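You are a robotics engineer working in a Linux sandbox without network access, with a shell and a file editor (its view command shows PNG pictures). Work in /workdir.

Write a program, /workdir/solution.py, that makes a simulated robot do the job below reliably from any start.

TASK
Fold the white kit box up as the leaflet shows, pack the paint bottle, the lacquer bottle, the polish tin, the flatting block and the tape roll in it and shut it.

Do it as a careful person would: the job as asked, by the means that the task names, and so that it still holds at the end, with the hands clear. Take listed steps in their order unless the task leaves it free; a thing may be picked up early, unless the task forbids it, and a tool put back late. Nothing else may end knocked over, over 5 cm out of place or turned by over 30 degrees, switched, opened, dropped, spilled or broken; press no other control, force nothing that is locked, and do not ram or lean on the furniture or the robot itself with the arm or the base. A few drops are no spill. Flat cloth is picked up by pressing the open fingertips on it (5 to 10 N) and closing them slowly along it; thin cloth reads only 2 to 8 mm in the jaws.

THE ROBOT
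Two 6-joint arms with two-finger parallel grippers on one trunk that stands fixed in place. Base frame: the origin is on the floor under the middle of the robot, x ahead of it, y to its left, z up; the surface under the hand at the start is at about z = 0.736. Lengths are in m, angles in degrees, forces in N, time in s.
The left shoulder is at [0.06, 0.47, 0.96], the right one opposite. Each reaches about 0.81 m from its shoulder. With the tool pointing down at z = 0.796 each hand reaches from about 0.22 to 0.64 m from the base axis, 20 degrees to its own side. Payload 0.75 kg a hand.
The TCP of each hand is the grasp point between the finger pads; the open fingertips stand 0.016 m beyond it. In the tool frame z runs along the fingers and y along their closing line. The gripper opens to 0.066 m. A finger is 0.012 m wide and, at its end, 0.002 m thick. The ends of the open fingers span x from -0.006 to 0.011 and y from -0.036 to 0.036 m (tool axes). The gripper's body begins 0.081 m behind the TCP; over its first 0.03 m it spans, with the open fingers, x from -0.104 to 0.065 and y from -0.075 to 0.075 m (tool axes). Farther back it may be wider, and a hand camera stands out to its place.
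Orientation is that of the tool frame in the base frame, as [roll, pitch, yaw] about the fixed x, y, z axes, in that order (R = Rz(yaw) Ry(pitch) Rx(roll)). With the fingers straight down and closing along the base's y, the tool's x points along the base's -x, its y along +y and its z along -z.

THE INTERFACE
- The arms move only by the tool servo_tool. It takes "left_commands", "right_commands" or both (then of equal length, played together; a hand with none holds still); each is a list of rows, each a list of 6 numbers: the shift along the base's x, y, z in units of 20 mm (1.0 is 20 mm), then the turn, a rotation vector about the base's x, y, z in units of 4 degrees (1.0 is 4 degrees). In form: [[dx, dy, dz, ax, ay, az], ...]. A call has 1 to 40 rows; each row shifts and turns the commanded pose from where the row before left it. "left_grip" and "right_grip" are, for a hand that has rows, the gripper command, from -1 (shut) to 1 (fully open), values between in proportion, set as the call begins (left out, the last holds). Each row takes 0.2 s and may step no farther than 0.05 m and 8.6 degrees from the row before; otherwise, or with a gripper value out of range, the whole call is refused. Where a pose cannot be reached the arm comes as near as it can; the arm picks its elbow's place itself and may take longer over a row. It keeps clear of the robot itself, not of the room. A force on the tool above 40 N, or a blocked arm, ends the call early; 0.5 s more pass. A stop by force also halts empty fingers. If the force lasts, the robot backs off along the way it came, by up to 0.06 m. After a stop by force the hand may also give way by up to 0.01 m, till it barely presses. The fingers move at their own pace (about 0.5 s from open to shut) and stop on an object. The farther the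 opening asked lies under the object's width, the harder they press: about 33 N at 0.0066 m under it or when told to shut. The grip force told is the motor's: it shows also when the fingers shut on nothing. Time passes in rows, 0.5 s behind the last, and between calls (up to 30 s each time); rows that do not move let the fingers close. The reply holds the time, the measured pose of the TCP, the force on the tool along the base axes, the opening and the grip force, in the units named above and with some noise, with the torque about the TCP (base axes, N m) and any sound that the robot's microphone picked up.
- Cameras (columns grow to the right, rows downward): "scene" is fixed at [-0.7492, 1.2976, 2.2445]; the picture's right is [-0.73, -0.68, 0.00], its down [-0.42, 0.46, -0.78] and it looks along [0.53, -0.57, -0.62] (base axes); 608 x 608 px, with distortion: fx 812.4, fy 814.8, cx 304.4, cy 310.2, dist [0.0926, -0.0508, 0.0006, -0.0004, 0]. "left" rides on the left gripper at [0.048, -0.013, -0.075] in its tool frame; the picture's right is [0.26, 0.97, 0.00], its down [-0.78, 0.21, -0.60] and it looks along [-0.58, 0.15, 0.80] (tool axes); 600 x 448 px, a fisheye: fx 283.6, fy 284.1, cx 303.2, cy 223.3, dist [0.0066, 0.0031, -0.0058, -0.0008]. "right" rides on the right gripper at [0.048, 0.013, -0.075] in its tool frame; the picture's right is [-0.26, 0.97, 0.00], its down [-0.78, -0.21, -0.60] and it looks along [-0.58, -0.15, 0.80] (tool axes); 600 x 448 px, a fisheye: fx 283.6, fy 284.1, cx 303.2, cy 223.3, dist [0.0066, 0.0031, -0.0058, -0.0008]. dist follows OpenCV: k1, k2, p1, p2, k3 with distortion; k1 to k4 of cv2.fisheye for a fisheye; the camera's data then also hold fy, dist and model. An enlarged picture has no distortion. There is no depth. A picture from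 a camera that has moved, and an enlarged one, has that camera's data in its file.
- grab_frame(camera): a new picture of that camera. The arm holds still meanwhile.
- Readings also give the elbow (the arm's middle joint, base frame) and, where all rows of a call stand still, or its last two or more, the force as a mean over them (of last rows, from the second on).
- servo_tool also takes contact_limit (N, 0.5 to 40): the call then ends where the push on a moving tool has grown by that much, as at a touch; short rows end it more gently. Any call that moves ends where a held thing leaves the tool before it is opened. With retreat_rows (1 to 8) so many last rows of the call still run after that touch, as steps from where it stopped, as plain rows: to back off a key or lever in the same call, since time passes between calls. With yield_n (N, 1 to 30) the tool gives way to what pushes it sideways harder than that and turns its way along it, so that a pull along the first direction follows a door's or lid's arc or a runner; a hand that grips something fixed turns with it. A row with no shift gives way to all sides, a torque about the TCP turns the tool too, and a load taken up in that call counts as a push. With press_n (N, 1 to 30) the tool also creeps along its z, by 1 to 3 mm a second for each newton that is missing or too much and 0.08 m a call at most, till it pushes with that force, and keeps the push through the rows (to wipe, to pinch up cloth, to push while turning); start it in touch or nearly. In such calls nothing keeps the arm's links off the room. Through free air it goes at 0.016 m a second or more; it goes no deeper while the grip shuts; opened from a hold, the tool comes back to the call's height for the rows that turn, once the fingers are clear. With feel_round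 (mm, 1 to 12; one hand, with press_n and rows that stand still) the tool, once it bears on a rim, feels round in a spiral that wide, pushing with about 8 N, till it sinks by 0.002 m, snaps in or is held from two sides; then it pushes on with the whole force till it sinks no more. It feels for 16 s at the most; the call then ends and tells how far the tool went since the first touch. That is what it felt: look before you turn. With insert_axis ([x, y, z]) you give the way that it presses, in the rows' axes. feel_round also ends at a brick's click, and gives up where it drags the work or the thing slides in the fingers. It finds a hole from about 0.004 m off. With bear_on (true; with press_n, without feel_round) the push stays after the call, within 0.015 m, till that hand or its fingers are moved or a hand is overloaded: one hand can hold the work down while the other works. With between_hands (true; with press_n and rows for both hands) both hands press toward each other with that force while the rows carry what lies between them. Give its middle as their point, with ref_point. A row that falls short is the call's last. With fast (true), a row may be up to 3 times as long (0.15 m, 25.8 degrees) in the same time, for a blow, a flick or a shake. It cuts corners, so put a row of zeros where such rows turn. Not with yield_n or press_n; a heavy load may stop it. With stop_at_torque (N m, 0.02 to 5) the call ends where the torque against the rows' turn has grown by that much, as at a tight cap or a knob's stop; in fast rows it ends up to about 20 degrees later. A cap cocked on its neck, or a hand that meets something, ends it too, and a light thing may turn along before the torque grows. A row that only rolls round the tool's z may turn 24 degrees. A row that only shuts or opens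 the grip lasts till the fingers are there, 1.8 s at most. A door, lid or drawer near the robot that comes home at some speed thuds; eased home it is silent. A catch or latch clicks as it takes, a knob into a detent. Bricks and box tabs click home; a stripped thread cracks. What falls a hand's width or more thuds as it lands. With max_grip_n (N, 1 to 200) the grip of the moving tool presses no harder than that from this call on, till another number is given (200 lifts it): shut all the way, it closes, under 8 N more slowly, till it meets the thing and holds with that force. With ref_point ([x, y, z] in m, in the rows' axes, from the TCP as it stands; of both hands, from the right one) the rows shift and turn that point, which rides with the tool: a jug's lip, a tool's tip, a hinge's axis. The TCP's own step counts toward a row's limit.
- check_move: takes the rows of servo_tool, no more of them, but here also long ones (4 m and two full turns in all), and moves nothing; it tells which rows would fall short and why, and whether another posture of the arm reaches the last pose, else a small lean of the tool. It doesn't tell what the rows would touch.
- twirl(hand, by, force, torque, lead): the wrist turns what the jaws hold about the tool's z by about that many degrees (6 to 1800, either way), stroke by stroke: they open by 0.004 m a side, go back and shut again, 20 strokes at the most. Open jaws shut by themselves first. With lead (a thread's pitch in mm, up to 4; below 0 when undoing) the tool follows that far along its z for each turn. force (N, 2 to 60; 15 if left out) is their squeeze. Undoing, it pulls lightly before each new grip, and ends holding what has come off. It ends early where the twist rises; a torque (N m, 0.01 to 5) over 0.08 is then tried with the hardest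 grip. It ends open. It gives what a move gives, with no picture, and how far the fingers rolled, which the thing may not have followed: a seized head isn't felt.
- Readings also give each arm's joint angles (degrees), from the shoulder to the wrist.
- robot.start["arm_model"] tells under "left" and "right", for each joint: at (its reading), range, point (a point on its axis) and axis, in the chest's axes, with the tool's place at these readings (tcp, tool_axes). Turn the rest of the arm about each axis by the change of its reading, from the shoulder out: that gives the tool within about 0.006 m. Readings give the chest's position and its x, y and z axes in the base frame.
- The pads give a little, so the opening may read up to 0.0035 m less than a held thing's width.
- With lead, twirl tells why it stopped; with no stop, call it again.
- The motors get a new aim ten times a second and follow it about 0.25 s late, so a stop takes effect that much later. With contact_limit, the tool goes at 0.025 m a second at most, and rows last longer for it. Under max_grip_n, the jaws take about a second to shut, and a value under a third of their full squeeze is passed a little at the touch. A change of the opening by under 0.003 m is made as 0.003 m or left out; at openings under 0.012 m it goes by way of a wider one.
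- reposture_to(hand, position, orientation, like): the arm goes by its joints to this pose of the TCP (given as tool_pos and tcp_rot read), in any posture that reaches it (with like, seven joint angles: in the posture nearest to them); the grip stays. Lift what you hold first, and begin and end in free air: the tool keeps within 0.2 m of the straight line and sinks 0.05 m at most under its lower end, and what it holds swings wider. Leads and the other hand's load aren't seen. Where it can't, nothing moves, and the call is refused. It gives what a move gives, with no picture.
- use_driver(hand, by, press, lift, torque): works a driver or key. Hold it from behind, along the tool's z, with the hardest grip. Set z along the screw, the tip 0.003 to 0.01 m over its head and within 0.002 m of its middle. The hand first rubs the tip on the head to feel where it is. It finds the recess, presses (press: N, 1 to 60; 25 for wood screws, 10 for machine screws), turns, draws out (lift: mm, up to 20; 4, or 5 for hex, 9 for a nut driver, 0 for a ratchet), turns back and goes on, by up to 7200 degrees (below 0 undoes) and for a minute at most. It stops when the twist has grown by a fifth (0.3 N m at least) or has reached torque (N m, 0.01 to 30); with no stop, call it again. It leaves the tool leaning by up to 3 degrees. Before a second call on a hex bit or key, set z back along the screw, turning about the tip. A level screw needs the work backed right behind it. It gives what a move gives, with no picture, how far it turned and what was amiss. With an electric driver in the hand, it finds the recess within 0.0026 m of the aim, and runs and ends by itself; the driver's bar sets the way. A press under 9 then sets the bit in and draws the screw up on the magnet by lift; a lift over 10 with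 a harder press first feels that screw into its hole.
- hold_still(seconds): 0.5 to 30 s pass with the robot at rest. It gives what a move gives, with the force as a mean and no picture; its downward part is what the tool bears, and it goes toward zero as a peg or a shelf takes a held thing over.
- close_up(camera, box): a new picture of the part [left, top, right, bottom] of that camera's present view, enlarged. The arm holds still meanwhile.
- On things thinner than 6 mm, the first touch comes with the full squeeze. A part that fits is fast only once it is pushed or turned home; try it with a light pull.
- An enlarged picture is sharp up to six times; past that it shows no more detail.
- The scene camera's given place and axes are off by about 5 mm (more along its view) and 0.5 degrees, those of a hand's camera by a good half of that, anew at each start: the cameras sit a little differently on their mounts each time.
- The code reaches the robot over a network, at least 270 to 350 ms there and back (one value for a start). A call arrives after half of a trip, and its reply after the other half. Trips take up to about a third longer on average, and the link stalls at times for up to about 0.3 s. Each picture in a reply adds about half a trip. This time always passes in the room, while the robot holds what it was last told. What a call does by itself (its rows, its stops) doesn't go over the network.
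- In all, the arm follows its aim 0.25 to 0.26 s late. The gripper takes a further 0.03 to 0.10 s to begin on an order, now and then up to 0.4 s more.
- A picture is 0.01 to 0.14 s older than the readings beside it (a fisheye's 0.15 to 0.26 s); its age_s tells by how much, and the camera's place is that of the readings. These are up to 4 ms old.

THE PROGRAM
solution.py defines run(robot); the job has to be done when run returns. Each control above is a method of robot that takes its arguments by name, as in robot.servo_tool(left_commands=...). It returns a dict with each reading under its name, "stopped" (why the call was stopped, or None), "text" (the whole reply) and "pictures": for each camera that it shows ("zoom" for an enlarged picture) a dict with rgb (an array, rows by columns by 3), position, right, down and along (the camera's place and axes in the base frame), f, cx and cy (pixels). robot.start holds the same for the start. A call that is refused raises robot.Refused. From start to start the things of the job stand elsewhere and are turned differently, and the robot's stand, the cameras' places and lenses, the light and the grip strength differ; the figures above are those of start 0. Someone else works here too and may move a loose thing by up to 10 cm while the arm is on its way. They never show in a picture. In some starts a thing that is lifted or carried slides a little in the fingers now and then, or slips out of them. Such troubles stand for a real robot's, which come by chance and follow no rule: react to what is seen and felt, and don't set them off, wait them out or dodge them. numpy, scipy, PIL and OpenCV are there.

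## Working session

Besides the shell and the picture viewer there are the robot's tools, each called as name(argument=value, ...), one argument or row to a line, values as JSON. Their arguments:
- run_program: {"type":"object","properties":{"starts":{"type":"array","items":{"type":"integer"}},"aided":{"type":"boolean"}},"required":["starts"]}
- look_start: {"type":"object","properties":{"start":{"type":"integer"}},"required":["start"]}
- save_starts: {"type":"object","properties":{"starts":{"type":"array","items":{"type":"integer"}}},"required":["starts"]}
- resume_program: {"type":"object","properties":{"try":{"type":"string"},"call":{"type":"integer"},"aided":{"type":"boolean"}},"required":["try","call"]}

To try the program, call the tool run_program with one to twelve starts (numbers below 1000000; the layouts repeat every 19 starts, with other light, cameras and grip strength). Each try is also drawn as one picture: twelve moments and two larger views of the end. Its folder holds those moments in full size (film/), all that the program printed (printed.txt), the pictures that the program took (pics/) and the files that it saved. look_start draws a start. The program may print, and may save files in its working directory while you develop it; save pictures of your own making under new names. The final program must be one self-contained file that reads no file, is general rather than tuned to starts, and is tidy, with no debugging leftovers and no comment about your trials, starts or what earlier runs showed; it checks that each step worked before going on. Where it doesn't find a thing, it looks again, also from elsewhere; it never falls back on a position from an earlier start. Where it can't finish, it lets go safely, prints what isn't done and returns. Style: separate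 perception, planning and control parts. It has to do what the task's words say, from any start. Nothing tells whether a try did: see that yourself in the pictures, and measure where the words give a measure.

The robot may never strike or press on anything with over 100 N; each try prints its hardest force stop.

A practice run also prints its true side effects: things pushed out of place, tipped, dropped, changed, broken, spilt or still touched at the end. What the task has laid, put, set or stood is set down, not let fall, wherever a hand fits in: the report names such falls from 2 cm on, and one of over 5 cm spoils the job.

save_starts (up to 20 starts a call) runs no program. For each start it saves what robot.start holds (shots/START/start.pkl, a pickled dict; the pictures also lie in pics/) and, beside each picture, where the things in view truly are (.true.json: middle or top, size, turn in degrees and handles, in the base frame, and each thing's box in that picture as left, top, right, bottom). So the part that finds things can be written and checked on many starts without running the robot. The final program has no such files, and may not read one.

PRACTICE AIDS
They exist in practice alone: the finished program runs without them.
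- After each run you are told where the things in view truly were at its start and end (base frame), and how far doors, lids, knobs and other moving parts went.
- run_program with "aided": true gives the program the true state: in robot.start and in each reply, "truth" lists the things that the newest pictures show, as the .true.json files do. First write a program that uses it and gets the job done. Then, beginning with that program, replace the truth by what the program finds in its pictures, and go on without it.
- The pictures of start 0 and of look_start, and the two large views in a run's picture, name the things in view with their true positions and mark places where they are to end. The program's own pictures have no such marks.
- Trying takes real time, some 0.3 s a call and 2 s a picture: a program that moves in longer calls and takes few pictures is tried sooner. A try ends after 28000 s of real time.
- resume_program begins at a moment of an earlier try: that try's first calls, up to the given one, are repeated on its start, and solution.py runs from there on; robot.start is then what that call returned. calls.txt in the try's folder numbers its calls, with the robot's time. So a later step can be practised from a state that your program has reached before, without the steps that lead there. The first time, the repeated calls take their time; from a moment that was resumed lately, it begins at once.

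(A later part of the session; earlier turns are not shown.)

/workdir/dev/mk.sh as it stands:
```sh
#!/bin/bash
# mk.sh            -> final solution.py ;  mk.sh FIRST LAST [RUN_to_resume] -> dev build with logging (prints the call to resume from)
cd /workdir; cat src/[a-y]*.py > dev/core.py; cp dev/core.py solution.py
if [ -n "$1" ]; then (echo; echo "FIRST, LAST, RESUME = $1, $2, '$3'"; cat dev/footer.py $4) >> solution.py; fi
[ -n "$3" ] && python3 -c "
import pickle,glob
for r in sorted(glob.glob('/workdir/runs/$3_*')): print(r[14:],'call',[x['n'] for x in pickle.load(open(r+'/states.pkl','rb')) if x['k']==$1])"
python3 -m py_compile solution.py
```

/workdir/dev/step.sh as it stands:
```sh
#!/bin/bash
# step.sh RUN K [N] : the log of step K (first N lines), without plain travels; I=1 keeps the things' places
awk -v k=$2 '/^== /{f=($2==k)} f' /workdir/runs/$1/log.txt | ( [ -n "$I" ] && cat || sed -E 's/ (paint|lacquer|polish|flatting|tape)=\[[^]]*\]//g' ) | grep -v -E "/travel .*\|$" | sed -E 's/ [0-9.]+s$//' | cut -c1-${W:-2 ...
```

resume_program(
  try="106_start80",
  call=179,
  aided=true,
)

```text
start 80: the program ran to its end; ended at 578 s after 65 calls; force stops 0; side effects: none; picture: runs/107_start80/film.png
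truly, at the start (base frame, m): white kit box middle [0.369, -0.116, 0.738], turned 11.0 degrees; paint bottle middle [0.317, -0.388, 0.748], turned -111.0 degrees; white kit box inside top [0.368, -0.114, 0.74], turned 11.0 degrees; lacquer bottle middle [0.304, -0.492, 0.748], turned 40.0 degrees; polish tin middle [0.509, -0.397, 0.747], turned -84.0 degrees; flatting block middle [0.405, 0.342, 0.747], turned -79.0 degrees; tape roll middle [0.384, 0.449, 0.746], turned -152.0 degrees; white kit box inner wall middle [0.4, -0.282, 0.738], turned to -0.0 degrees (shut 90.0, open 0.0); white kit box wall top middle [0.395, -0.254, 0.738], turned to -0.0 degrees (shut 90.0, open 0.0); white kit box front wall middle [0.39, -0.226, 0.738], turned to -0.0 degrees (shut 90.0, open 0.0); white kit box lid middle [0.328, 0.1, 0.738], turned to 0.0 degrees (shut 90.0, open 0.0); white kit box back wall middle [0.348, -0.005, 0.738], turned to -0.0 degrees (shut 90.0, open 0.0); white kit box right front ear middle [0.51, -0.203, 0.738], turned to -0.0 degrees (shut 90.0, open 0.0); white kit box right lid wing middle [0.437, 0.124, 0.738], turned to 0.0 degrees (shut 90.0, open 0.0); white kit box left front ear middle [0.27, -0.249, 0.738], turned to -0.0 degrees (shut 90.0, open 0.0); white kit box right back ear middle [0.468, 0.017, 0.738], turned to 0.0 degrees (shut 90.0, open 0.0)
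truly, at the end (base frame, m): white kit box middle [0.41, -0.047, 0.738], turned 3.0 degrees; paint bottle middle [0.317, -0.388, 0.748], turned -111.0 degrees; white kit box inside top [0.41, -0.045, 0.74], turned 3.0 degrees; lacquer bottle middle [0.304, -0.492, 0.748], turned 40.0 degrees; polish tin middle [0.509, -0.397, 0.747], turned -84.0 degrees; flatting block middle [0.458, 0.384, 0.747], turned -79.0 degrees; tape roll middle [0.384, 0.449, 0.746], turned -152.0 degrees; white kit box wall top middle [0.414, -0.131, 0.789], turned to 94.3 degrees (shut 90.0, open 0.0); white kit box front wall middle [0.414, -0.134, 0.764], turned to 89.5 degrees (shut 90.0, open 0.0); white kit box inner wall middle [0.414, -0.127, 0.764], turned to 84.9 degrees (shut 90.0, open 0.0); white kit box back wall middle [0.405, 0.065, 0.738], turned to -0.0 degrees (shut 90.0, open 0.0); white kit box left back ear middle [0.339, 0.034, 0.764], turned to 88.4 degrees (shut 90.0, open 0.0); white kit box left front ear middle [0.347, -0.134, 0.764], turned to 89.6 degrees (shut 90.0, open 0.0); white kit box right back ear middle [0.475, 0.04, 0.764], turned to 88.5 degrees (shut 90.0, open 0.0); white kit box lid middle [0.401, 0.172, 0.738], turned to 0.0 degrees (shut 90.0, open 0.0); white kit box left lid wing middle [0.289, 0.17, 0.738], turned to 0.1 degrees (shut 90.0, open 0.0)
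truly, parts that move: white kit box inner wall turns from 90 (shut) to 0 (open) degrees: -0 at the start, -0 to 109 on the way, 84.9 at the end; white kit box wall top turns from 90 (shut) to 0 (open) degrees: -0 at the start, -0 to 97.2 on the way, 94.3 at the end; white kit box front wall turns from 90 (shut) to 0 (open) degrees: -0 at the start, -0 to 91.1 on the way, 89.5 at the end; white kit box lid turns from 90 (shut) to 0 (open) degrees: 0 at the start, 0 to 0 on the way, 0 at the end; white kit box back wall turns from 90 (shut) to 0 (open) degrees: -0 at the start, -0 to -0 on the way, -0 at the end; white kit box right front ear turns from 90 (shut) to 0 (open) degrees: -0 at the start, -18 to 149.3 on the way, 89.6 at the end; white kit box right lid wing turns from 90 (shut) to 0 (open) degrees: 0 at the start, 0 to 0.1 on the way, 0.1 at the end; white kit box left front ear turns from 90 (shut) to 0 (open) degrees: -0 at the start, -19.3 to 150.8 on the way, 89.6 at the end
```

```bash
cd /workdir && cat dev/fw.sh; cat runs/107_start80/printed.txt | tail -20; dev/fw.sh runs/107_start80 | cut -c1-220
```

```text
#!/bin/bash
# fw.sh RUNDIR.. : compact front wall log
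for r in "$@"; do r=$(basename $r); echo "-- $r"; /workdir/dev/step.sh $r 9 | grep -E "roll_front_wall [lr]|bear_down|pinch_front|press_tabs_home/grip|click|PRINT" | sed 's/roll_front_wall.//; s/bear_down//; s/pinch_front_wall.*p /P/; s/press_tabs_home.grip l[^w]*w0 /T/; s/ F\[[^]]* \([-0-9]*\)\]/ Fz\1/; s/ fe[+-]=[0-9]*//g; s/ s[+-]=[0-9]*//g; s/box=.*\]//; s/^[0-9]* *//; s/front=/f/; s/rim=/r/; s/inner=/i/; s/[lr]\[[-0-9]* /[/; s/e\[[-0-9]* /e[/; s/ |//' | tr '\n' ';'; echo; done
-- 107_start80
[-131 78] e[-3 -1] Fz-8 w0 f39 r38 i10;[-137 75] e[-1 0] Fz2 w66 f57 r35;[-100 75] e[-3 0] Fz3 w66 f81 r33 i9;[-77 63] e[0 3] Fz5 w66 f91 r42 i12;[-69 54] e[2 6] Fz9 w48 r56 i16;[-70 45] e[3 6] Fz10 w38 r66 i27;[-75 30] 
```

```bash
cd /workdir && dev/step.sh 107_start80 9 300 | cut -c1-170 | tail -55
```

```text
== 9 lock the front wall call 179 t=456
180 inspect/travel r[-3 -68 77] e[0 0 1] F[-1 0 -7] w0 | s+=82 fe+=89 s-=82 fe-=90 be-=88 box=[409 -49 2 0]
181 inspect/travel r[21 -214 131] e[1 1 1] F[11 6 -3] w66 | be+=89
LOOK [3] ok fit [90] [406.9 -52.4 1.6] d[-2.1 -3.4 -0.4] rim=1(0)
184 pry/pin l[-3 64 4] e[-3 0 1] F[7 -7 26] w0 |
LOOK [6] ok fit [85] [407.1 -52.7 1.6] d[-1.9 -3.7 -0.4] rim=1(0)
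187 roll_front_wall/pry r[5 -180 2] e[-1 -3 0] F[-15 -11 13] w51 |
188 roll_front_wall/pry r[5 -170 2] e[-1 0 0] F[-9 -13 12] w52 |
189 roll_front_wall/pry r[5 -167 7] e[-1 0 -1] F[-4 -10 -9] w52 | front=2
190 roll_front_wall/pry r[6 -168 4] e[-1 2 -1] F[-5 -8 4] w51 | front=1
191 roll_front_wall/pry r[6 -168 4] e[-1 2 -1] F[3 0 5] w51 |
192 roll_front_wall/pry r[5 -168 3] e[-2 2 -2] F[-4 -2 4] w50 |
193 roll_front_wall/pry r[6 -170 3] e[-1 0 -2] F[1 2 4] w50 |
194 roll_front_wall/pry r[7 -176 6] e[0 1 1] F[10 6 -7] w50 |
195 roll_front_wall/pry r[5 -177 2] e[-2 -1 0] F[-2 -1 8] w50 |
196 roll_front_wall/pry r[5 -169 2] e[-1 1 0] F[-11 -13 12] w52 |
197 roll_front_wall/pry r[5 -167 5] e[-1 1 -1] F[-1 -8 -9] w52 |
198 roll_front_wall/pry r[6 -166 10] e[0 0 -1] F[-4 -11 -8] w52 | front=4 rim=2
199 roll_front_wall/pry r[7 -164 18] e[0 -1 0] F[-4 -13 -7] w52 | rim=6 inner=5
200 roll_front_wall/pry r[7 -162 28] e[1 -1 1] F[-4 -12 -7] w53 | front=6 rim=10 inner=9
201 roll_front_wall/pry r[8 -158 35] e[1 -1 1] F[-3 -13 -5] w53 | rim=14 inner=13
202 roll_front_wall/pry r[8 -138 53] e[1 3 2] F[-1 -6 -5] w51 | front=4 rim=45 inner=16
203 roll_front_wall/pry r[6 -179 40] e[0 1 0] F[12 8 -5] w50 | front=0 rim=19 inner=2 box=[411 -48 3 0]
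LOOK [27] ok fit [84] [409. -52. 2.2] d[-2. -4. -0.8] rim=22(19)
208 roll_front_wall r[60 -131 78] e[2 -3 -1] F[-1 -2 -8] w0 | front=39 rim=38 inner=10
209 roll_front_wall/bear_down r[59 -137 75] e[1 -1 0] F[6 1 2] w66 | front=57 rim=35
210 roll_front_wall/bear_down r[60 -100 75] e[2 -3 0] F[-11 -8 3] w66 | front=81 rim=33 inner=9
211 roll_front_wall/bear_down r[60 -77 63] e[2 0 3] F[-11 -8 5] w66 | front=91 rim=42 inner=12 fe+=96
212 roll_front_wall/bear_down r[60 -69 54] e[2 2 6] F[-9 -6 9] w48 | rim=56 inner=16 fe+=98
213 roll_front_wall/bear_down r[60 -70 45] e[2 3 6] F[-8 -5 10] w38 | rim=66 inner=27 s+=85 s-=85
214 roll_front_wall/bear_down r[60 -75 30] e[2 -1 0] F[-5 -4 7] w32 | rim=96 inner=35 s+=90 fe+=93 s-=90
# 215 ['stopped in row 3 (right hand): the held thing left the tool; the commanded pose is now the measured one']
217 roll_front_wall/bear_down r[57 -76 19] e[-1 1 -2] F[6 5 2] w24 | front=89 rim=97 inner=58 fe+=90
218 roll_front_wall/bear_down r[57 -77 20] e[-1 5 3] F[-4 0 7] w21 | inner=62
219 pinch_front_wall/grip r[57 -77 20] e[-1 5 3] F[-4 -1 6] w20 | rim=95 inner=65
220 roll_front_wall/pinch_front_wall r[57 -78 23] e[-1 4 6] F[-15 -11 8] w19 |
221 pinch_front_wall/grip r[56 -76 23] e[-2 6 6] F[-2 -1 1] w26 | rim=94 inner=59
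222 pinch_front_wall/bear_down r[56 -78 16] e[-2 4 -1] F[-6 2 12] w27 | rim=97 inner=63
223 pinch_front_wall/grip r[56 -77 15] e[-2 5 -2] F[-11 -2 12] w22 | rim=94 inner=66
224 roll_front_wall/pinch_front_wall r[57 -80 15] e[-1 2 -2] F[-16 -10 13] w14 | rim=73 inner=100
225 pinch_front_wall/grip r[57 -80 15] e[-1 2 -2] F[0 0 0] w28 | s+=88 s-=88
226 pinch_front_wall/grip r[57 -82 15] e[-1 0 -2] F[0 -1 0] w9 | inner=109
229 press_tabs_home/settle l[-59 -82 59] e[-1 1 -4] F[1 -2 -4] w0 r[57 -82 15] e[-1 0 -2] F[0 -1 2] w9 |
230 press_tabs_home/settle l[-58 -82 63] e[0 0 0] F[10 -21 -6] w0 r[57 -82 15] e[-1 0 -2] F[0 0 1] w9 |
231 roll_front_wall/press_tabs_home l[-59 -81 55] e[-1 1 2] F[3 -4 22] w0 r[57 -82 15] e[-1 0 -2] F[1 0 0] w9 |
# 232 ['heard: click, click']
232 press_tabs_home/grip l[-59 -80 52] e[-1 2 -1] F[6 -12 24] w0 r[57 -82 15] e[-1 0 -2] F[-6 -6 0] w13 | front=90 rim=91 inner=88
233 press_tabs_home/grip l[-59 -80 52] e[-1 2 -1] F[6 -13 24] w0 r[57 -82 15] e[-1 0 -2] F[-8 -7 0] w9 | rim=93
234 roll_front_wall/press_tabs_home l[-59 -80 52] e[-1 2 -1] F[7 -15 29] w0 r[57 -82 15] e[-1 0 -2] F[-8 -7 -1] w9 |
235 press_tabs_home/grip l[-59 -80 52] e[-1 2 -1] F[7 -14 29] w0 r[57 -82 15] e[-1 0 -2] F[0 0 0] w18 | inner=85
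236 press_tabs_home/grip l[-59 -80 52] e[-1 2 -1] F[7 -14 30] w0 r[57 -82 15] e[-1 0 -2] F[-1 0 0] w9 | s+=90 s-=90
237 press_tabs_home/grip l[-59 -80 52] e[-1 2 -1] F[7 -14 28] w0 r[57 -82 15] e[-1 0 -2] F[-1 -1 0] w19 |
240 roll_front_wall/grip r[57 -82 15] e[-1 0 -2] F[-1 -1 0] w66 |
LOOK [64, 65] ok fit [84] [408.5 -51.4 2.2] d[-1.5 -4.4 -0.8] front=90(90) inner=90(85) rim=66(94)
```

resume_program(
  try="106_start100",
  call=192,
  aided=true,
)

```text
start 100: the program ran to its end; ended at 576 s after 65 calls; force stops 0; side effects: none; picture: runs/108_start100/film.png
truly, at the start (base frame, m): white kit box middle [0.435, -0.19, 0.75], turned -11.0 degrees; paint bottle middle [0.242, -0.477, 0.76], turned 154.0 degrees; white kit box inside top [0.435, -0.189, 0.752], turned -11.0 degrees; lacquer bottle middle [0.476, -0.443, 0.76], turned 23.0 degrees; polish tin middle [0.425, -0.591, 0.759], turned -169.0 degrees; flatting block middle [0.481, 0.206, 0.759], turned 172.0 degrees; tape roll middle [0.366, 0.233, 0.758], turned 41.0 degrees; white kit box left back ear middle [0.338, -0.056, 0.75], turned to 0.0 degrees (shut 90.0, open 0.0); white kit box left lid wing middle [0.37, 0.05, 0.75], turned to 0.0 degrees (shut 90.0, open 0.0); white kit box back wall middle [0.457, -0.08, 0.75], turned to -0.0 degrees (shut 90.0, open 0.0); white kit box lid middle [0.479, 0.025, 0.75], turned to 0.0 degrees (shut 90.0, open 0.0); white kit box left side middle [0.315, -0.166, 0.75], turned to 0.0 degrees (shut 90.0, open 0.0); white kit box lid flap middle [0.499, 0.125, 0.75], turned to 0.0 degrees (shut 90.0, open 0.0); white kit box right lid wing middle [0.589, 0.006, 0.75], turned to 0.0 degrees (shut 90.0, open 0.0); white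 kit box right back ear middle [0.577, -0.105, 0.75], turned to 0.0 degrees (shut 90.0, open 0.0); white kit box inner wall middle [0.402, -0.356, 0.75], turned to -0.0 degrees (shut 90.0, open 0.0)
truly, at the end (base frame, m): white kit box middle [0.415, -0.056, 0.75], turned -1.0 degrees; paint bottle middle [0.242, -0.477, 0.76], turned 154.0 degrees; white kit box inside top [0.415, -0.054, 0.752], turned -1.0 degrees; lacquer bottle middle [0.476, -0.443, 0.76], turned 23.0 degrees; polish tin middle [0.425, -0.591, 0.759], turned -169.0 degrees; flatting block middle [0.56, 0.303, 0.759], turned 172.0 degrees; tape roll middle [0.44, 0.384, 0.758], turned 41.0 degrees; white kit box wall top middle [0.413, -0.139, 0.801], turned to 91.4 degrees (shut 90.0, open 0.0); white kit box front wall middle [0.413, -0.142, 0.776], turned to 89.4 degrees (shut 90.0, open 0.0); white kit box inner wall middle [0.413, -0.135, 0.776], turned to 87.8 degrees (shut 90.0, open 0.0); white kit box back wall middle [0.417, 0.057, 0.75], turned to -0.0 degrees (shut 90.0, open 0.0); white kit box left back ear middle [0.348, 0.03, 0.776], turned to 88.5 degrees (shut 90.0, open 0.0); white kit box right back ear middle [0.485, 0.027, 0.776], turned to 88.6 degrees (shut 90.0, open 0.0); white kit box lid middle [0.419, 0.164, 0.75], turned to -0.0 degrees (shut 90.0, open 0.0); white kit box left lid wing middle [0.307, 0.169, 0.75], turned to 0.1 degrees (shut 90.0, open 0.0); white kit box right lid wing middle [0.531, 0.165, 0.75], turned to 0.1 degrees (shut 90.0, open 0.0)
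truly, parts that move: white kit box left back ear turns from 90 (shut) to 0 (open) degrees: 0 at the start, -10 to 148.3 on the way, 88.5 at the end; white kit box left lid wing turns from 90 (shut) to 0 (open) degrees: 0 at the start, 0 to 0.1 on the way, 0.1 at the end; white kit box back wall turns from 90 (shut) to 0 (open) degrees: -0 at the start, -0.1 to -0 on the way, -0 at the end; white kit box lid turns from 90 (shut) to 0 (open) degrees: 0 at the start, 0 to 0 on the way, -0 at the end; white kit box left side turns from 90 (shut) to 0 (open) degrees: 0 at the start, 0 to 144.4 on the way, 89.4 at the end; white kit box lid flap turns from 90 (shut) to 0 (open) degrees: 0 at the start, 0 to 0 on the way, 0 at the end; white kit box right lid wing turns from 90 (shut) to 0 (open) degrees: 0 at the start, 0 to 0.1 on the way, 0.1 at the end; white kit box right back ear turns from 90 (shut) to 0 (open) degrees: 0 at the start, -0.9 to 148.8 on the way, 88.6 at the end
```

resume_program(
  try="106_start103",
  call=175,
  aided=true,
)

```text
start 103: the program ran to its end; ended at 546 s after 63 calls; force stops 0; side effects: none; picture: runs/109_start103/film.png
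truly, at the start (base frame, m): white kit box middle [0.443, 0.04, 0.749], turned 179.0 degrees; paint bottle middle [0.252, -0.272, 0.758], turned 13.0 degrees; white kit box inside top [0.443, 0.039, 0.75], turned 179.0 degrees; lacquer bottle middle [0.508, -0.37, 0.758], turned 93.0 degrees; polish tin middle [0.321, -0.366, 0.757], turned 127.0 degrees; flatting block middle [0.358, 0.351, 0.757], turned -30.0 degrees; tape roll middle [0.528, 0.355, 0.756], turned -81.0 degrees; white kit box front wall middle [0.445, 0.153, 0.749], turned to -0.0 degrees (shut 90.0, open 0.0); white kit box wall top middle [0.446, 0.181, 0.749], turned to -0.0 degrees (shut 90.0, open 0.0); white kit box right front ear middle [0.323, 0.155, 0.749], turned to -0.0 degrees (shut 90.0, open 0.0); white kit box inner wall middle [0.446, 0.21, 0.749], turned to -0.0 degrees (shut 90.0, open 0.0); white kit box right side middle [0.321, 0.043, 0.749], turned to 0.0 degrees (shut 90.0, open 0.0); white kit box right lid wing middle [0.327, -0.18, 0.749], turned to 0.0 degrees (shut 90.0, open 0.0); white kit box left front ear middle [0.567, 0.15, 0.749], turned to -0.0 degrees (shut 90.0, open 0.0); white kit box lid middle [0.438, -0.179, 0.749], turned to 0.0 degrees (shut 90.0, open 0.0); white kit box lid flap middle [0.436, -0.281, 0.749], turned to 0.0 degrees (shut 90.0, open 0.0)
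truly, at the end (base frame, m): white kit box middle [0.413, 0.049, 0.749], turned 180.0 degrees; paint bottle middle [0.252, -0.272, 0.758], turned 13.0 degrees; white kit box inside top [0.413, 0.047, 0.751], turned 180.0 degrees; lacquer bottle middle [0.508, -0.37, 0.758], turned 93.0 degrees; polish tin middle [0.321, -0.366, 0.757], turned 127.0 degrees; flatting block middle [0.358, 0.351, 0.757], turned -30.0 degrees; tape roll middle [0.528, 0.355, 0.756], turned -81.0 degrees; white kit box wall top middle [0.413, 0.132, 0.8], turned to 93.6 degrees (shut 90.0, open 0.0); white kit box front wall middle [0.413, 0.136, 0.775], turned to 89.5 degrees (shut 90.0, open 0.0); white kit box inner wall middle [0.413, 0.129, 0.774], turned to 85.6 degrees (shut 90.0, open 0.0); white kit box back wall middle [0.412, -0.063, 0.749], turned to -0.0 degrees (shut 90.0, open 0.0); white kit box right back ear middle [0.344, -0.035, 0.775], turned to 88.0 degrees (shut 90.0, open 0.0); white kit box right front ear middle [0.346, 0.132, 0.775], turned to 89.6 degrees (shut 90.0, open 0.0); white kit box left back ear middle [0.48, -0.035, 0.775], turned to 88.4 degrees (shut 90.0, open 0.0); white kit box lid middle [0.412, -0.17, 0.749], turned to 0.0 degrees (shut 90.0, open 0.0); white kit box right lid wing middle [0.3, -0.173, 0.749], turned to 0.1 degrees (shut 90.0, open 0.0)
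truly, parts that move: white kit box front wall turns from 90 (shut) to 0 (open) degrees: -0 at the start, -0 to 91.5 on the way, 89.5 at the end; white kit box wall top turns from 90 (shut) to 0 (open) degrees: -0 at the start, -0 to 97.8 on the way, 93.6 at the end; white kit box right front ear turns from 90 (shut) to 0 (open) degrees: -0 at the start, -23.8 to 150.9 on the way, 89.6 at the end; white kit box inner wall turns from 90 (shut) to 0 (open) degrees: -0 at the start, -0 to 109.3 on the way, 85.6 at the end; white kit box right side turns from 90 (shut) to 0 (open) degrees: 0 at the start, 0 to 144.7 on the way, 89.7 at the end; white kit box right lid wing turns from 90 (shut) to 0 (open) degrees: 0 at the start, 0 to 0.1 on the way, 0.1 at the end; white kit box left front ear turns from 90 (shut) to 0 (open) degrees: -0 at the start, -19.7 to 151.4 on the way, 89.6 at the end; white kit box lid turns from 90 (shut) to 0 (open) degrees: 0 at the start, 0 to 0 on the way, 0 at the end
```

resume_program(
  try="106_start105",
  call=166,
  aided=true,
)

```text
start 105: the program ran to its end; ended at 537 s after 62 calls; force stops 1, the hardest at 40 N; side effects: none; picture: runs/110_start105/film.png
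truly, at the start (base frame, m): white kit box middle [0.356, -0.071, 0.732], turned -3.0 degrees; paint bottle middle [0.385, -0.389, 0.741], turned -23.0 degrees; white kit box inside top [0.356, -0.069, 0.733], turned -3.0 degrees; lacquer bottle middle [0.548, -0.428, 0.741], turned 76.0 degrees; polish tin middle [0.374, -0.474, 0.74], turned -59.0 degrees; flatting block middle [0.376, 0.354, 0.74], turned -115.0 degrees; tape roll middle [0.537, 0.278, 0.739], turned -12.0 degrees; white kit box inner wall middle [0.347, -0.24, 0.732], turned to -0.0 degrees (shut 90.0, open 0.0); white kit box wall top middle [0.348, -0.212, 0.732], turned to -0.0 degrees (shut 90.0, open 0.0); white kit box front wall middle [0.35, -0.183, 0.732], turned to -0.0 degrees (shut 90.0, open 0.0); white kit box right front ear middle [0.472, -0.189, 0.732], turned to -0.0 degrees (shut 90.0, open 0.0); white kit box back wall middle [0.361, 0.042, 0.732], turned to -0.0 degrees (shut 90.0, open 0.0); white kit box left front ear middle [0.228, -0.177, 0.732], turned to -0.0 degrees (shut 90.0, open 0.0); white kit box lid middle [0.367, 0.148, 0.732], turned to 0.0 degrees (shut 90.0, open 0.0); white kit box left back ear middle [0.24, 0.047, 0.732], turned to 0.0 degrees (shut 90.0, open 0.0); white kit box right back ear middle [0.483, 0.035, 0.732], turned to 0.0 degrees (shut 90.0, open 0.0)
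truly, at the end (base frame, m): white kit box middle [0.407, -0.051, 0.732], turned 0.0 degrees; paint bottle middle [0.385, -0.389, 0.741], turned -23.0 degrees; white kit box inside top [0.407, -0.05, 0.733], turned 0.0 degrees; lacquer bottle middle [0.548, -0.428, 0.741], turned 76.0 degrees; polish tin middle [0.374, -0.474, 0.74], turned -59.0 degrees; flatting block middle [0.376, 0.354, 0.74], turned -115.0 degrees; tape roll middle [0.537, 0.278, 0.739], turned -12.0 degrees; white kit box wall top middle [0.408, -0.135, 0.783], turned to 90.5 degrees (shut 90.0, open 0.0); white kit box front wall middle [0.408, -0.138, 0.758], turned to 89.4 degrees (shut 90.0, open 0.0); white kit box inner wall middle [0.408, -0.131, 0.758], turned to 88.6 degrees (shut 90.0, open 0.0); white kit box back wall middle [0.406, 0.061, 0.732], turned to -0.0 degrees (shut 90.0, open 0.0); white kit box left back ear middle [0.338, 0.032, 0.758], turned to 87.9 degrees (shut 90.0, open 0.0); white kit box left front ear middle [0.341, -0.135, 0.758], turned to 89.6 degrees (shut 90.0, open 0.0); white kit box right back ear middle [0.475, 0.033, 0.758], turned to 89.3 degrees (shut 90.0, open 0.0); white kit box lid middle [0.405, 0.168, 0.732], turned to 0.0 degrees (shut 90.0, open 0.0); white kit box left lid wing middle [0.294, 0.17, 0.732], turned to 0.1 degrees (shut 90.0, open 0.0)
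truly, parts that move: white kit box inner wall turns from 90 (shut) to 0 (open) degrees: -0 at the start, -0 to 98.5 on the way, 88.6 at the end; white kit box wall top turns from 90 (shut) to 0 (open) degrees: -0 at the start, -0 to 97.4 on the way, 90.5 at the end; white kit box front wall turns from 90 (shut) to 0 (open) degrees: -0 at the start, -0 to 91.3 on the way, 89.4 at the end; white kit box right front ear turns from 90 (shut) to 0 (open) degrees: -0 at the start, -16.1 to 151.5 on the way, 89.6 at the end; white kit box back wall turns from 90 (shut) to 0 (open) degrees: -0 at the start, -0 to -0 on the way, -0 at the end; white kit box left front ear turns from 90 (shut) to 0 (open) degrees: -0 at the start, -22.4 to 148.4 on the way, 89.6 at the end; white kit box lid turns from 90 (shut) to 0 (open) degrees: 0 at the start, 0 to 0 on the way, 0 at the end; white kit box left back ear turns from 90 (shut) to 0 (open) degrees: 0 at the start, -9.5 to 147.1 on the way, 87.9 at the end
```

resume_program(
  try="106_start99",
  call=204,
  aided=true,
)

```text
start 99: the program ran to its end; ended at 599 s after 70 calls; force stops 0; side effects: none; picture: runs/111_start99/film.png
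truly, at the start (base frame, m): white kit box middle [0.369, -0.116, 0.732], turned 11.0 degrees; paint bottle middle [0.317, -0.388, 0.741], turned -111.0 degrees; white kit box inside top [0.368, -0.114, 0.733], turned 11.0 degrees; lacquer bottle middle [0.304, -0.492, 0.741], turned 40.0 degrees; polish tin middle [0.509, -0.397, 0.74], turned -84.0 degrees; flatting block middle [0.405, 0.342, 0.74], turned -79.0 degrees; tape roll middle [0.384, 0.449, 0.739], turned -152.0 degrees; white kit box inner wall middle [0.401, -0.282, 0.732], turned to -0.0 degrees (shut 90.0, open 0.0); white kit box wall top middle [0.395, -0.254, 0.732], turned to -0.0 degrees (shut 90.0, open 0.0); white kit box right lid wing middle [0.437, 0.124, 0.732], turned to 0.0 degrees (shut 90.0, open 0.0); white kit box front wall middle [0.39, -0.226, 0.732], turned to -0.0 degrees (shut 90.0, open 0.0); white kit box lid middle [0.328, 0.1, 0.732], turned to 0.0 degrees (shut 90.0, open 0.0); white kit box right back ear middle [0.468, 0.017, 0.732], turned to 0.0 degrees (shut 90.0, open 0.0); white kit box back wall middle [0.348, -0.005, 0.732], turned to -0.0 degrees (shut 90.0, open 0.0); white kit box right front ear middle [0.51, -0.203, 0.732], turned to -0.0 degrees (shut 90.0, open 0.0); white kit box lid flap middle [0.309, 0.201, 0.732], turned to 0.0 degrees (shut 90.0, open 0.0)
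truly, at the end (base frame, m): white kit box middle [0.405, -0.051, 0.732], turned 2.0 degrees; paint bottle middle [0.317, -0.388, 0.741], turned -111.0 degrees; white kit box inside top [0.404, -0.05, 0.733], turned 2.0 degrees; lacquer bottle middle [0.304, -0.492, 0.741], turned 40.0 degrees; polish tin middle [0.509, -0.397, 0.74], turned -84.0 degrees; flatting block middle [0.525, 0.346, 0.74], turned -79.0 degrees; tape roll middle [0.384, 0.449, 0.739], turned -152.0 degrees; white kit box wall top middle [0.408, -0.135, 0.783], turned to 88.4 degrees (shut 90.0, open 0.0); white kit box front wall middle [0.408, -0.138, 0.758], turned to 89.4 degrees (shut 90.0, open 0.0); white kit box inner wall middle [0.408, -0.131, 0.758], turned to 90.8 degrees (shut 90.0, open 0.0); white kit box left front ear middle [0.341, -0.137, 0.758], turned to 89.6 degrees (shut 90.0, open 0.0); white kit box back wall middle [0.4, 0.061, 0.732], turned to -0.0 degrees (shut 90.0, open 0.0); white kit box left back ear middle [0.333, 0.03, 0.758], turned to 87.5 degrees (shut 90.0, open 0.0); white kit box right back ear middle [0.469, 0.035, 0.758], turned to 88.8 degrees (shut 90.0, open 0.0); white kit box lid middle [0.395, 0.168, 0.732], turned to -0.0 degrees (shut 90.0, open 0.0); white kit box left lid wing middle [0.283, 0.166, 0.732], turned to 0.1 degrees (shut 90.0, open 0.0)
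truly, parts that move: white kit box inner wall turns from 90 (shut) to 0 (open) degrees: -0 at the start, -0 to 120 on the way, 90.8 at the end; white kit box wall top turns from 90 (shut) to 0 (open) degrees: -0 at the start, -0 to 89.6 on the way, 88.4 at the end; white kit box right lid wing turns from 90 (shut) to 0 (open) degrees: 0 at the start, 0 to 0.1 on the way, 0.1 at the end; white kit box front wall turns from 90 (shut) to 0 (open) degrees: -0 at the start, -0 to 91.4 on the way, 89.4 at the end; white kit box lid turns from 90 (shut) to 0 (open) degrees: 0 at the start, 0 to 0.1 on the way, -0 at the end; white kit box right back ear turns from 90 (shut) to 0 (open) degrees: 0 at the start, -0.7 to 149.1 on the way, 88.8 at the end; white kit box back wall turns from 90 (shut) to 0 (open) degrees: -0 at the start, -0.1 to -0 on the way, -0 at the end; white kit box right front ear turns from 90 (shut) to 0 (open) degrees: -0 at the start, -11.4 to 149.9 on the way, 89.6 at the end
```

```bash
cd /workdir && for r in 108_start100 109_start103 110_start105 111_start99; do echo "== $r"; dev/step.sh $r 9 300 | grep -E "pinch_front|click|^#" | sed 's/ s[+-]=[0-9]*//g; s/ fe[+-]=[0-9]*//g' | cut -c1-150; done
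```

```text
== 108_start100
# 227 ['stopped in row 3 (right hand): the held thing left the tool; the commanded pose is now the measured one']
# 230 ['stopped in row 3 (right hand): the held thing left the tool; the commanded pose is now the measured one']
# 233 ['stopped in row 3 (right hand): the held thing left the tool; the commanded pose is now the measured one']
# 234 ['stopped in row 1 (right hand): the held thing left the tool; the commanded pose is now the measured one']
237 pinch_front_wall/grip r[59 -81 21] e[1 1 4] F[-4 -3 9] w8 | front=90 rim=70 inner=110 box=[414 -55 -1 0]
# 245 ['heard: click, click']
== 109_start103
# 210 ['stopped in row 3 (left hand): the held thing left the tool; the commanded pose is now the measured one']
# 213 ['stopped in row 2 (left hand): the held thing left the tool; the commanded pose is now the measured one']
217 pinch_front_wall/grip l[59 -78 24] e[1 4 7] F[-12 8 7] w18 | rim=96 inner=64
218 roll_front_wall/pinch_front_wall l[59 -80 25] e[1 2 8] F[-14 10 9] w14 | rim=79 inner=89
219 pinch_front_wall/grip l[59 -79 25] e[1 3 8] F[1 -1 2] w26 | front=88 inner=78
220 pinch_front_wall/bear_down l[55 -80 11] e[-3 2 -6] F[0 -4 9] w27 | rim=85
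221 pinch_front_wall/grip l[55 -83 10] e[-3 -1 -7] F[-2 -1 13] w8 | front=90 rim=71 inner=109
# 226 ['heard: click, click']
== 110_start105
# 201 ['stopped in row 3 (right hand): the held thing left the tool; the commanded pose is now the measured one']
# 204 ['stopped in row 3 (right hand): the held thing left the tool; the commanded pose is now the measured one']
208 pinch_front_wall/grip r[61 -78 26] e[3 4 9] F[-10 -9 9] w18 |
209 roll_front_wall/pinch_front_wall r[61 -79 27] e[3 3 10] F[-13 -10 11] w16 | rim=88 inner=75
210 pinch_front_wall/grip r[61 -78 28] e[3 4 11] F[-7 -5 1] w26 | rim=87 inner=65
211 pinch_front_wall/bear_down r[57 -77 13] e[-1 5 -4] F[6 6 12] w27 | rim=95
212 pinch_front_wall/grip r[57 -77 12] e[-1 5 -5] F[5 7 15] w20 | rim=89 inner=74
# 213 ['heard: click, click']
213 roll_front_wall/pinch_front_wall r[58 -83 12] e[0 -1 -5] F[-13 -10 13] w8 | front=90 rim=82 inner=98
# 221 ['stopped in row 2 (left hand): the force on the tool passed its limit at 40 N (the readings are from after the stop); the command
== 111_start99
242 pinch_front_wall/grip r[61 -80 27] e[3 2 7] F[-8 -7 19] w14 | front=90 rim=51 inner=115
243 roll_front_wall/pinch_front_wall r[62 -82 22] e[4 0 5] F[-8 -7 16] w8 | rim=59 inner=120
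# 262 ['heard: click, click']
```

```bash
cd /workdir && dev/step.sh 110_start105 9 300 | tail -16 | cut -c1-230; dev/step.sh 111_start99 9 300 | tail -26 | cut -c1-200; sed -n 1,135p src/d_control.py
```

```text
208 pinch_front_wall/grip r[61 -78 26] e[3 4 9] F[-10 -9 9] w18 |
209 roll_front_wall/pinch_front_wall r[61 -79 27] e[3 3 10] F[-13 -10 11] w16 | rim=88 inner=75
210 pinch_front_wall/grip r[61 -78 28] e[3 4 11] F[-7 -5 1] w26 | rim=87 inner=65
211 pinch_front_wall/bear_down r[57 -77 13] e[-1 5 -4] F[6 6 12] w27 | rim=95
212 pinch_front_wall/grip r[57 -77 12] e[-1 5 -5] F[5 7 15] w20 | rim=89 inner=74
# 213 ['heard: click, click']
213 roll_front_wall/pinch_front_wall r[58 -83 12] e[0 -1 -5] F[-13 -10 13] w8 | front=90 rim=82 inner=98
216 press_tabs_home/settle l[-60 -82 60] e[-2 1 -3] F[-10 18 2] w0 r[58 -83 12] e[0 -1 -5] F[-11 -10 13] w8 |
217 press_tabs_home/settle l[-60 -82 60] e[-2 1 -3] F[0 -1 -7] w0 r[58 -83 12] e[0 -1 -5] F[-12 -10 14] w8 |
218 roll_front_wall/press_tabs_home l[-58 -83 54] e[0 0 1] F[0 0 23] w0 r[58 -83 12] e[0 -1 -5] F[-10 -8 13] w8 |
219 press_tabs_home/grip l[-58 -82 53] e[0 1 0] F[0 -1 22] w0 r[58 -83 12] e[0 -1 -5] F[-5 -5 0] w13 | rim=89 inner=90
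220 press_tabs_home/grip l[-59 -82 53] e[-1 1 0] F[0 -1 22] w0 r[58 -83 12] e[0 -1 -5] F[-5 -5 0] w8 | box=[408 -51 0 0]
# 221 ['stopped in row 2 (left hand): the force on the tool passed its limit at 40 N (the readings are from after the stop); the command
221 roll_front_wall/press_tabs_home l[-56 -82 54] e[0 0 0] F[-2 6 0] w0 r[58 -83 12] e[0 0 0] F[-3 -3 2] w8 | rim=92
224 roll_front_wall/grip r[57 -83 12] e[0 0 0] F[-5 -5 0] w66 |
LOOK [61, 62] ok fit [93] [408.1 -50.6 0.5] d[1.1 0.4 0.5] front=90(89) inner=94(89) rim=68(90)
241 roll_front_wall/bear_down r[62 -76 32] e[4 6 12] F[-12 -10 20] w22 | rim=42 inner=106 fe+=91
242 pinch_front_wall/grip r[61 -80 27] e[3 2 7] F[-8 -7 19] w14 | front=90 rim=51 inner=115 s+=87 fe+=90 s-=87
243 roll_front_wall/pinch_front_wall r[62 -82 22] e[4 0 5] F[-8 -7 16] w8 | rim=59 inner=120
246 press_tabs_home/settle l[-59 -81 63] e[-1 2 0] F[-10 19 2] w0 r[62 -82 22] e[4 0 5] F[-8 -8 16] w8 |
247 press_tabs_home/settle l[-58 -82 62] e[0 1 -1] F[-10 20 2] w0 r[62 -82 22] e[4 0 5] F[-7 -8 16] w8 |
248 roll_front_wall/press_tabs_home l[-58 -82 55] e[0 1 2] F[-3 9 27] w0 r[62 -83 22] e[4 -1 5] F[-8 -8 15] w8 | rim=63 inner=117
249 press_tabs_home/grip l[-58 -82 55] e[0 1 2] F[-3 10 24] w0 r[62 -82 22] e[4 0 5] F[-1 0 0] w14 | rim=70 inner=105 fe-=90
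250 press_tabs_home/grip l[-58 -81 54] e[0 1 1] F[-4 12 26] w0 r[62 -83 22] e[4 -1 5] F[-1 -1 0] w8 | inner=109
251 press_tabs_home/grip l[-58 -82 54] e[0 1 1] F[-4 10 25] w0 r[62 -83 22] e[4 -1 5] F[0 -1 0] w14 |
252 press_tabs_home/grip l[-58 -81 54] e[0 2 1] F[-4 11 25] w0 r[62 -83 22] e[4 -1 5] F[0 0 0] w8 | rim=71
253 press_tabs_home/grip l[-58 -81 54] e[0 1 1] F[-4 10 26] w0 r[62 -83 22] e[4 -1 5] F[0 0 0] w18 |
254 press_tabs_home/grip l[-58 -81 54] e[0 1 1] F[-3 10 26] w0 r[62 -83 22] e[4 -1 5] F[-1 -2 0] w9 | rim=70
255 press_tabs_home/grip l[-58 -82 54] e[0 1 1] F[-4 10 25] w0 r[62 -83 22] e[4 -1 5] F[-1 -2 0] w18 |
256 press_tabs_home/grip l[-58 -82 54] e[0 1 1] F[-3 10 25] w0 r[62 -83 22] e[4 -1 5] F[-1 -2 0] w9 |
259 press_tabs_home/settle l[-59 -86 58] e[-1 0 -5] F[6 -14 -6] w0 r[62 -83 22] e[4 -1 5] F[-2 -1 0] w8 |
260 press_tabs_home/settle l[-60 -85 59] e[-2 1 -4] F[0 -3 -6] w0 r[62 -83 22] e[4 -1 5] F[-1 -1 0] w8 |
261 roll_front_wall/press_tabs_home l[-59 -86 57] e[-1 0 4] F[6 -16 27] w0 r[62 -84 22] e[4 -2 5] F[1 0 1] w8 |
# 262 ['heard: click, click']
262 press_tabs_home/grip l[-58 -85 55] e[0 1 2] F[5 -12 25] w0 r[62 -83 22] e[4 -1 5] F[0 0 0] w14 | rim=81 inner=98 s+=89 s-=89
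263 press_tabs_home/grip l[-58 -85 55] e[0 1 2] F[5 -11 26] w0 r[62 -83 22] e[4 -1 5] F[-1 -1 0] w8 |
264 roll_front_wall/press_tabs_home l[-58 -85 55] e[0 1 2] F[6 -13 30] w0 r[62 -83 22] e[4 -1 5] F[-1 -1 0] w8 |
265 press_tabs_home/grip l[-58 -84 55] e[0 1 2] F[5 -13 29] w0 r[62 -83 22] e[4 -1 5] F[-1 -1 0] w18 | rim=87 inner=92
266 press_tabs_home/grip l[-58 -84 55] e[0 2 2] F[5 -11 28] w0 r[62 -83 22] e[4 -1 5] F[-1 -1 0] w8 | rim=89
267 press_tabs_home/grip l[-58 -84 54] e[0 2 1] F[4 -10 28] w0 r[62 -83 22] e[4 -1 5] F[-1 -1 -1] w18 |
270 roll_front_wall/grip r[62 -83 22] e[4 -1 5] F[0 0 0] w66 |
LOOK [69, 70] ok fit [86] [403. -54.9 2. ] d[-2. -3.9 0. ] front=90(89) inner=75(91) rim=66(88)


# ============================================================== control

GIVE = np.radians([0.3, 0.48, 0.25, 0, 0, 0])  # a joint's lag for each N m of its motor
STIFFNESS = np.array([130, 265, 227, 100, 150, 50])  # N m a radian, against what the tip touches
LAG_RISING = np.radians([0.1, 0.95, 0.38, 0.1, 0.1, 0.1])  # how far a joint trails its aim
LAG_FALLING = np.radians([0.1, 1.5, 0.42, 0.1, 0.1, 0.1])


class Arm:
    """What is known of one arm: readings, the last command, and how both differ from the truth."""

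    def __init__(self, name, reply, calibration):
        self.name, self.calibration = name, calibration
        self.read(reply)
        self.command = forward(name, self.q - sag(name, self.q))
        self.lead = np.zeros(6)
        self.planned = self.q.copy()
        self.goal = Stop(self.tip)
        self.doubt = 1.0  # of the command

    def read(self, reply):
        get = lambda key: np.array(reply[f"{self.name}_{key}"], float)
        axes = Rotation.from_euler("xyz", get("tcp_rot"), degrees=True).as_matrix()
        self.reading = pose(get("tool_pos") * 1000, axes) @ TIP
        self.q = joints_for(self.name, self.reading)
        self.force = get("mean force" if f"{self.name}_mean force" in reply else "ft_force")
        self.width = float(get("width")) * 1000
        self.pinching = self.width > 1 and get("grip_force") > 4

    @property
    def tip(self):
        return self.calibration.tip(self.name, self.q)

    def solve(self, tip):
        """The joint readings at which the tip truly has this pose."""
        q = joints_for(self.name, tip)
        for _ in range(2):
            q = joints_for(self.name, tip @ inverse(self.calibration.tip(self.name, q)) @ forward(self.name, q))
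        return q

    def learn_drift(self):
        """In free air, the motors' torque tells where their aim really lies."""
        _, points, axes = chain(self.name, self.q)
        lag = -GIVE * (np.cross(axes, points[4] - points) @ self.force) / 1000
        self.lead[1:3] = lag[1:3]
        self.command = blend(self.command, forward(self.name, self.q + self.lead - sag(self.name, self.q)), self.doubt)
        self.doubt = max(0.3, self.doubt / 2)
        self.planned = self.q.copy()

    def restart(self):
        """After a stop, the robot takes its commands from where it stands."""
        self.command, self.goal, self.planned, self.doubt = self.reading, Stop(self.tip), self.q.copy(), 1.0

    def rest_of(self, way):
        return way[np.argmin([np.linalg.norm(gap(self.tip, stop.tip)[0]) for stop in way]):]

    def command_for(self, tip, push):
        """The pose to command so that the tip, held back by friction, arrives here and pushes with this force."""
        q = self.solve(tip)
        _, points, axes = chain(self.name, q)
        q = q + np.cross(axes, tip[:3, 3] - points) @ push / 1000 / STIFFNESS
        step = q - self.planned
        share = np.clip(np.abs(step) / np.radians(0.1), 0, 1)
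        self.lead += share * (np.where(step > 0, LAG_RISING, -LAG_FALLING) - self.lead)
        self.planned = q
        margin = np.radians(0.5)
        return forward(self.name, np.clip(q + self.lead - sag(self.name, q), JOINT_LOW + margin, JOINT_HIGH - margin))


class Trouble(Exception):
    """A move was cut short, or a check failed."""


class Slip(Trouble):
    """Something has left the fingers."""


class Overload(Trouble):
    """The tool has met too much resistance."""


class Missing(Trouble):
    """A thing isn't found, or can't be reached where it is."""


def check(condition, complaint):
    if not condition:
        raise Trouble(complaint)


class Mover:
    """Turns stops into servo rows, and keeps the readings."""

    def __init__(self, robot, calibration):
        self.robot = robot
        self.arms = {hand: Arm(hand, robot.start, calibration) for hand in HANDS}
        self.clicks = 0

    def move(self, ways=None, widths=None, speed=120.0, rest=1, free=False, **options):
        """Lead each hand through its stops, in step with the other one; free says that they end in free air."""
        ways, widths = ways or {}, widths or {}
        carrying = any(self.arms[hand].pinching for hand in ways.keys() - widths.keys())
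        pressing = {hand: [arm.goal] for hand, arm in self.arms.items() if hand not in ways and arm.goal.push.any()}
        for again in range(4):
            try:
                if again and pressing:
                    self.play(pressing, {}, 40, 1)
                self.play(ways, widths, speed, rest, **options)
                break
            except Slip:  # card that is only pushed may leave the fingers without harm
                if carrying or again == 3:
                    raise
                ways = {hand: self.arms[hand].rest_of(way) for hand, way in ways.items()}
        for hand in ways if free else []:
            self.arms[hand].learn_drift()

    def play(self, ways, widths, speed, rest, **options):
        rows = []
        for k in range(max(map(len, ways.values()), default=0)):
            rows += self.leg({hand: way[k] for hand, way in ways.items() if k < len(way)}, speed)
        rows += [{}] * rest
        for hand, width in widths.items():
            options[f"{hand}_grip"] = float(np.clip(2 * width / FULL_OPEN - 1, -1, 1))
        while rows:
            commands = {f"{hand}_commands": [row.get(hand, [0.0] * 6) for row in rows[:40]] for hand in ways | widths}
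            rows = rows[self.servo(**commands, **options):]

    def servo(self, **arguments):
        """Returns how many rows are done with: the robot ends a call at a row that falls short."""
        try:
            reply = self.robot.servo_tool(**arguments)
        except self.robot.Refused as refusal:
            self.stopped(str(refusal))
```

```bash
cd /workdir && dev/mk.sh 0 99 && grep -n "FIRST, LAST, RESUME" solution.py
```

```text
1991:FIRST, LAST, RESUME = 0, 99, ''
```

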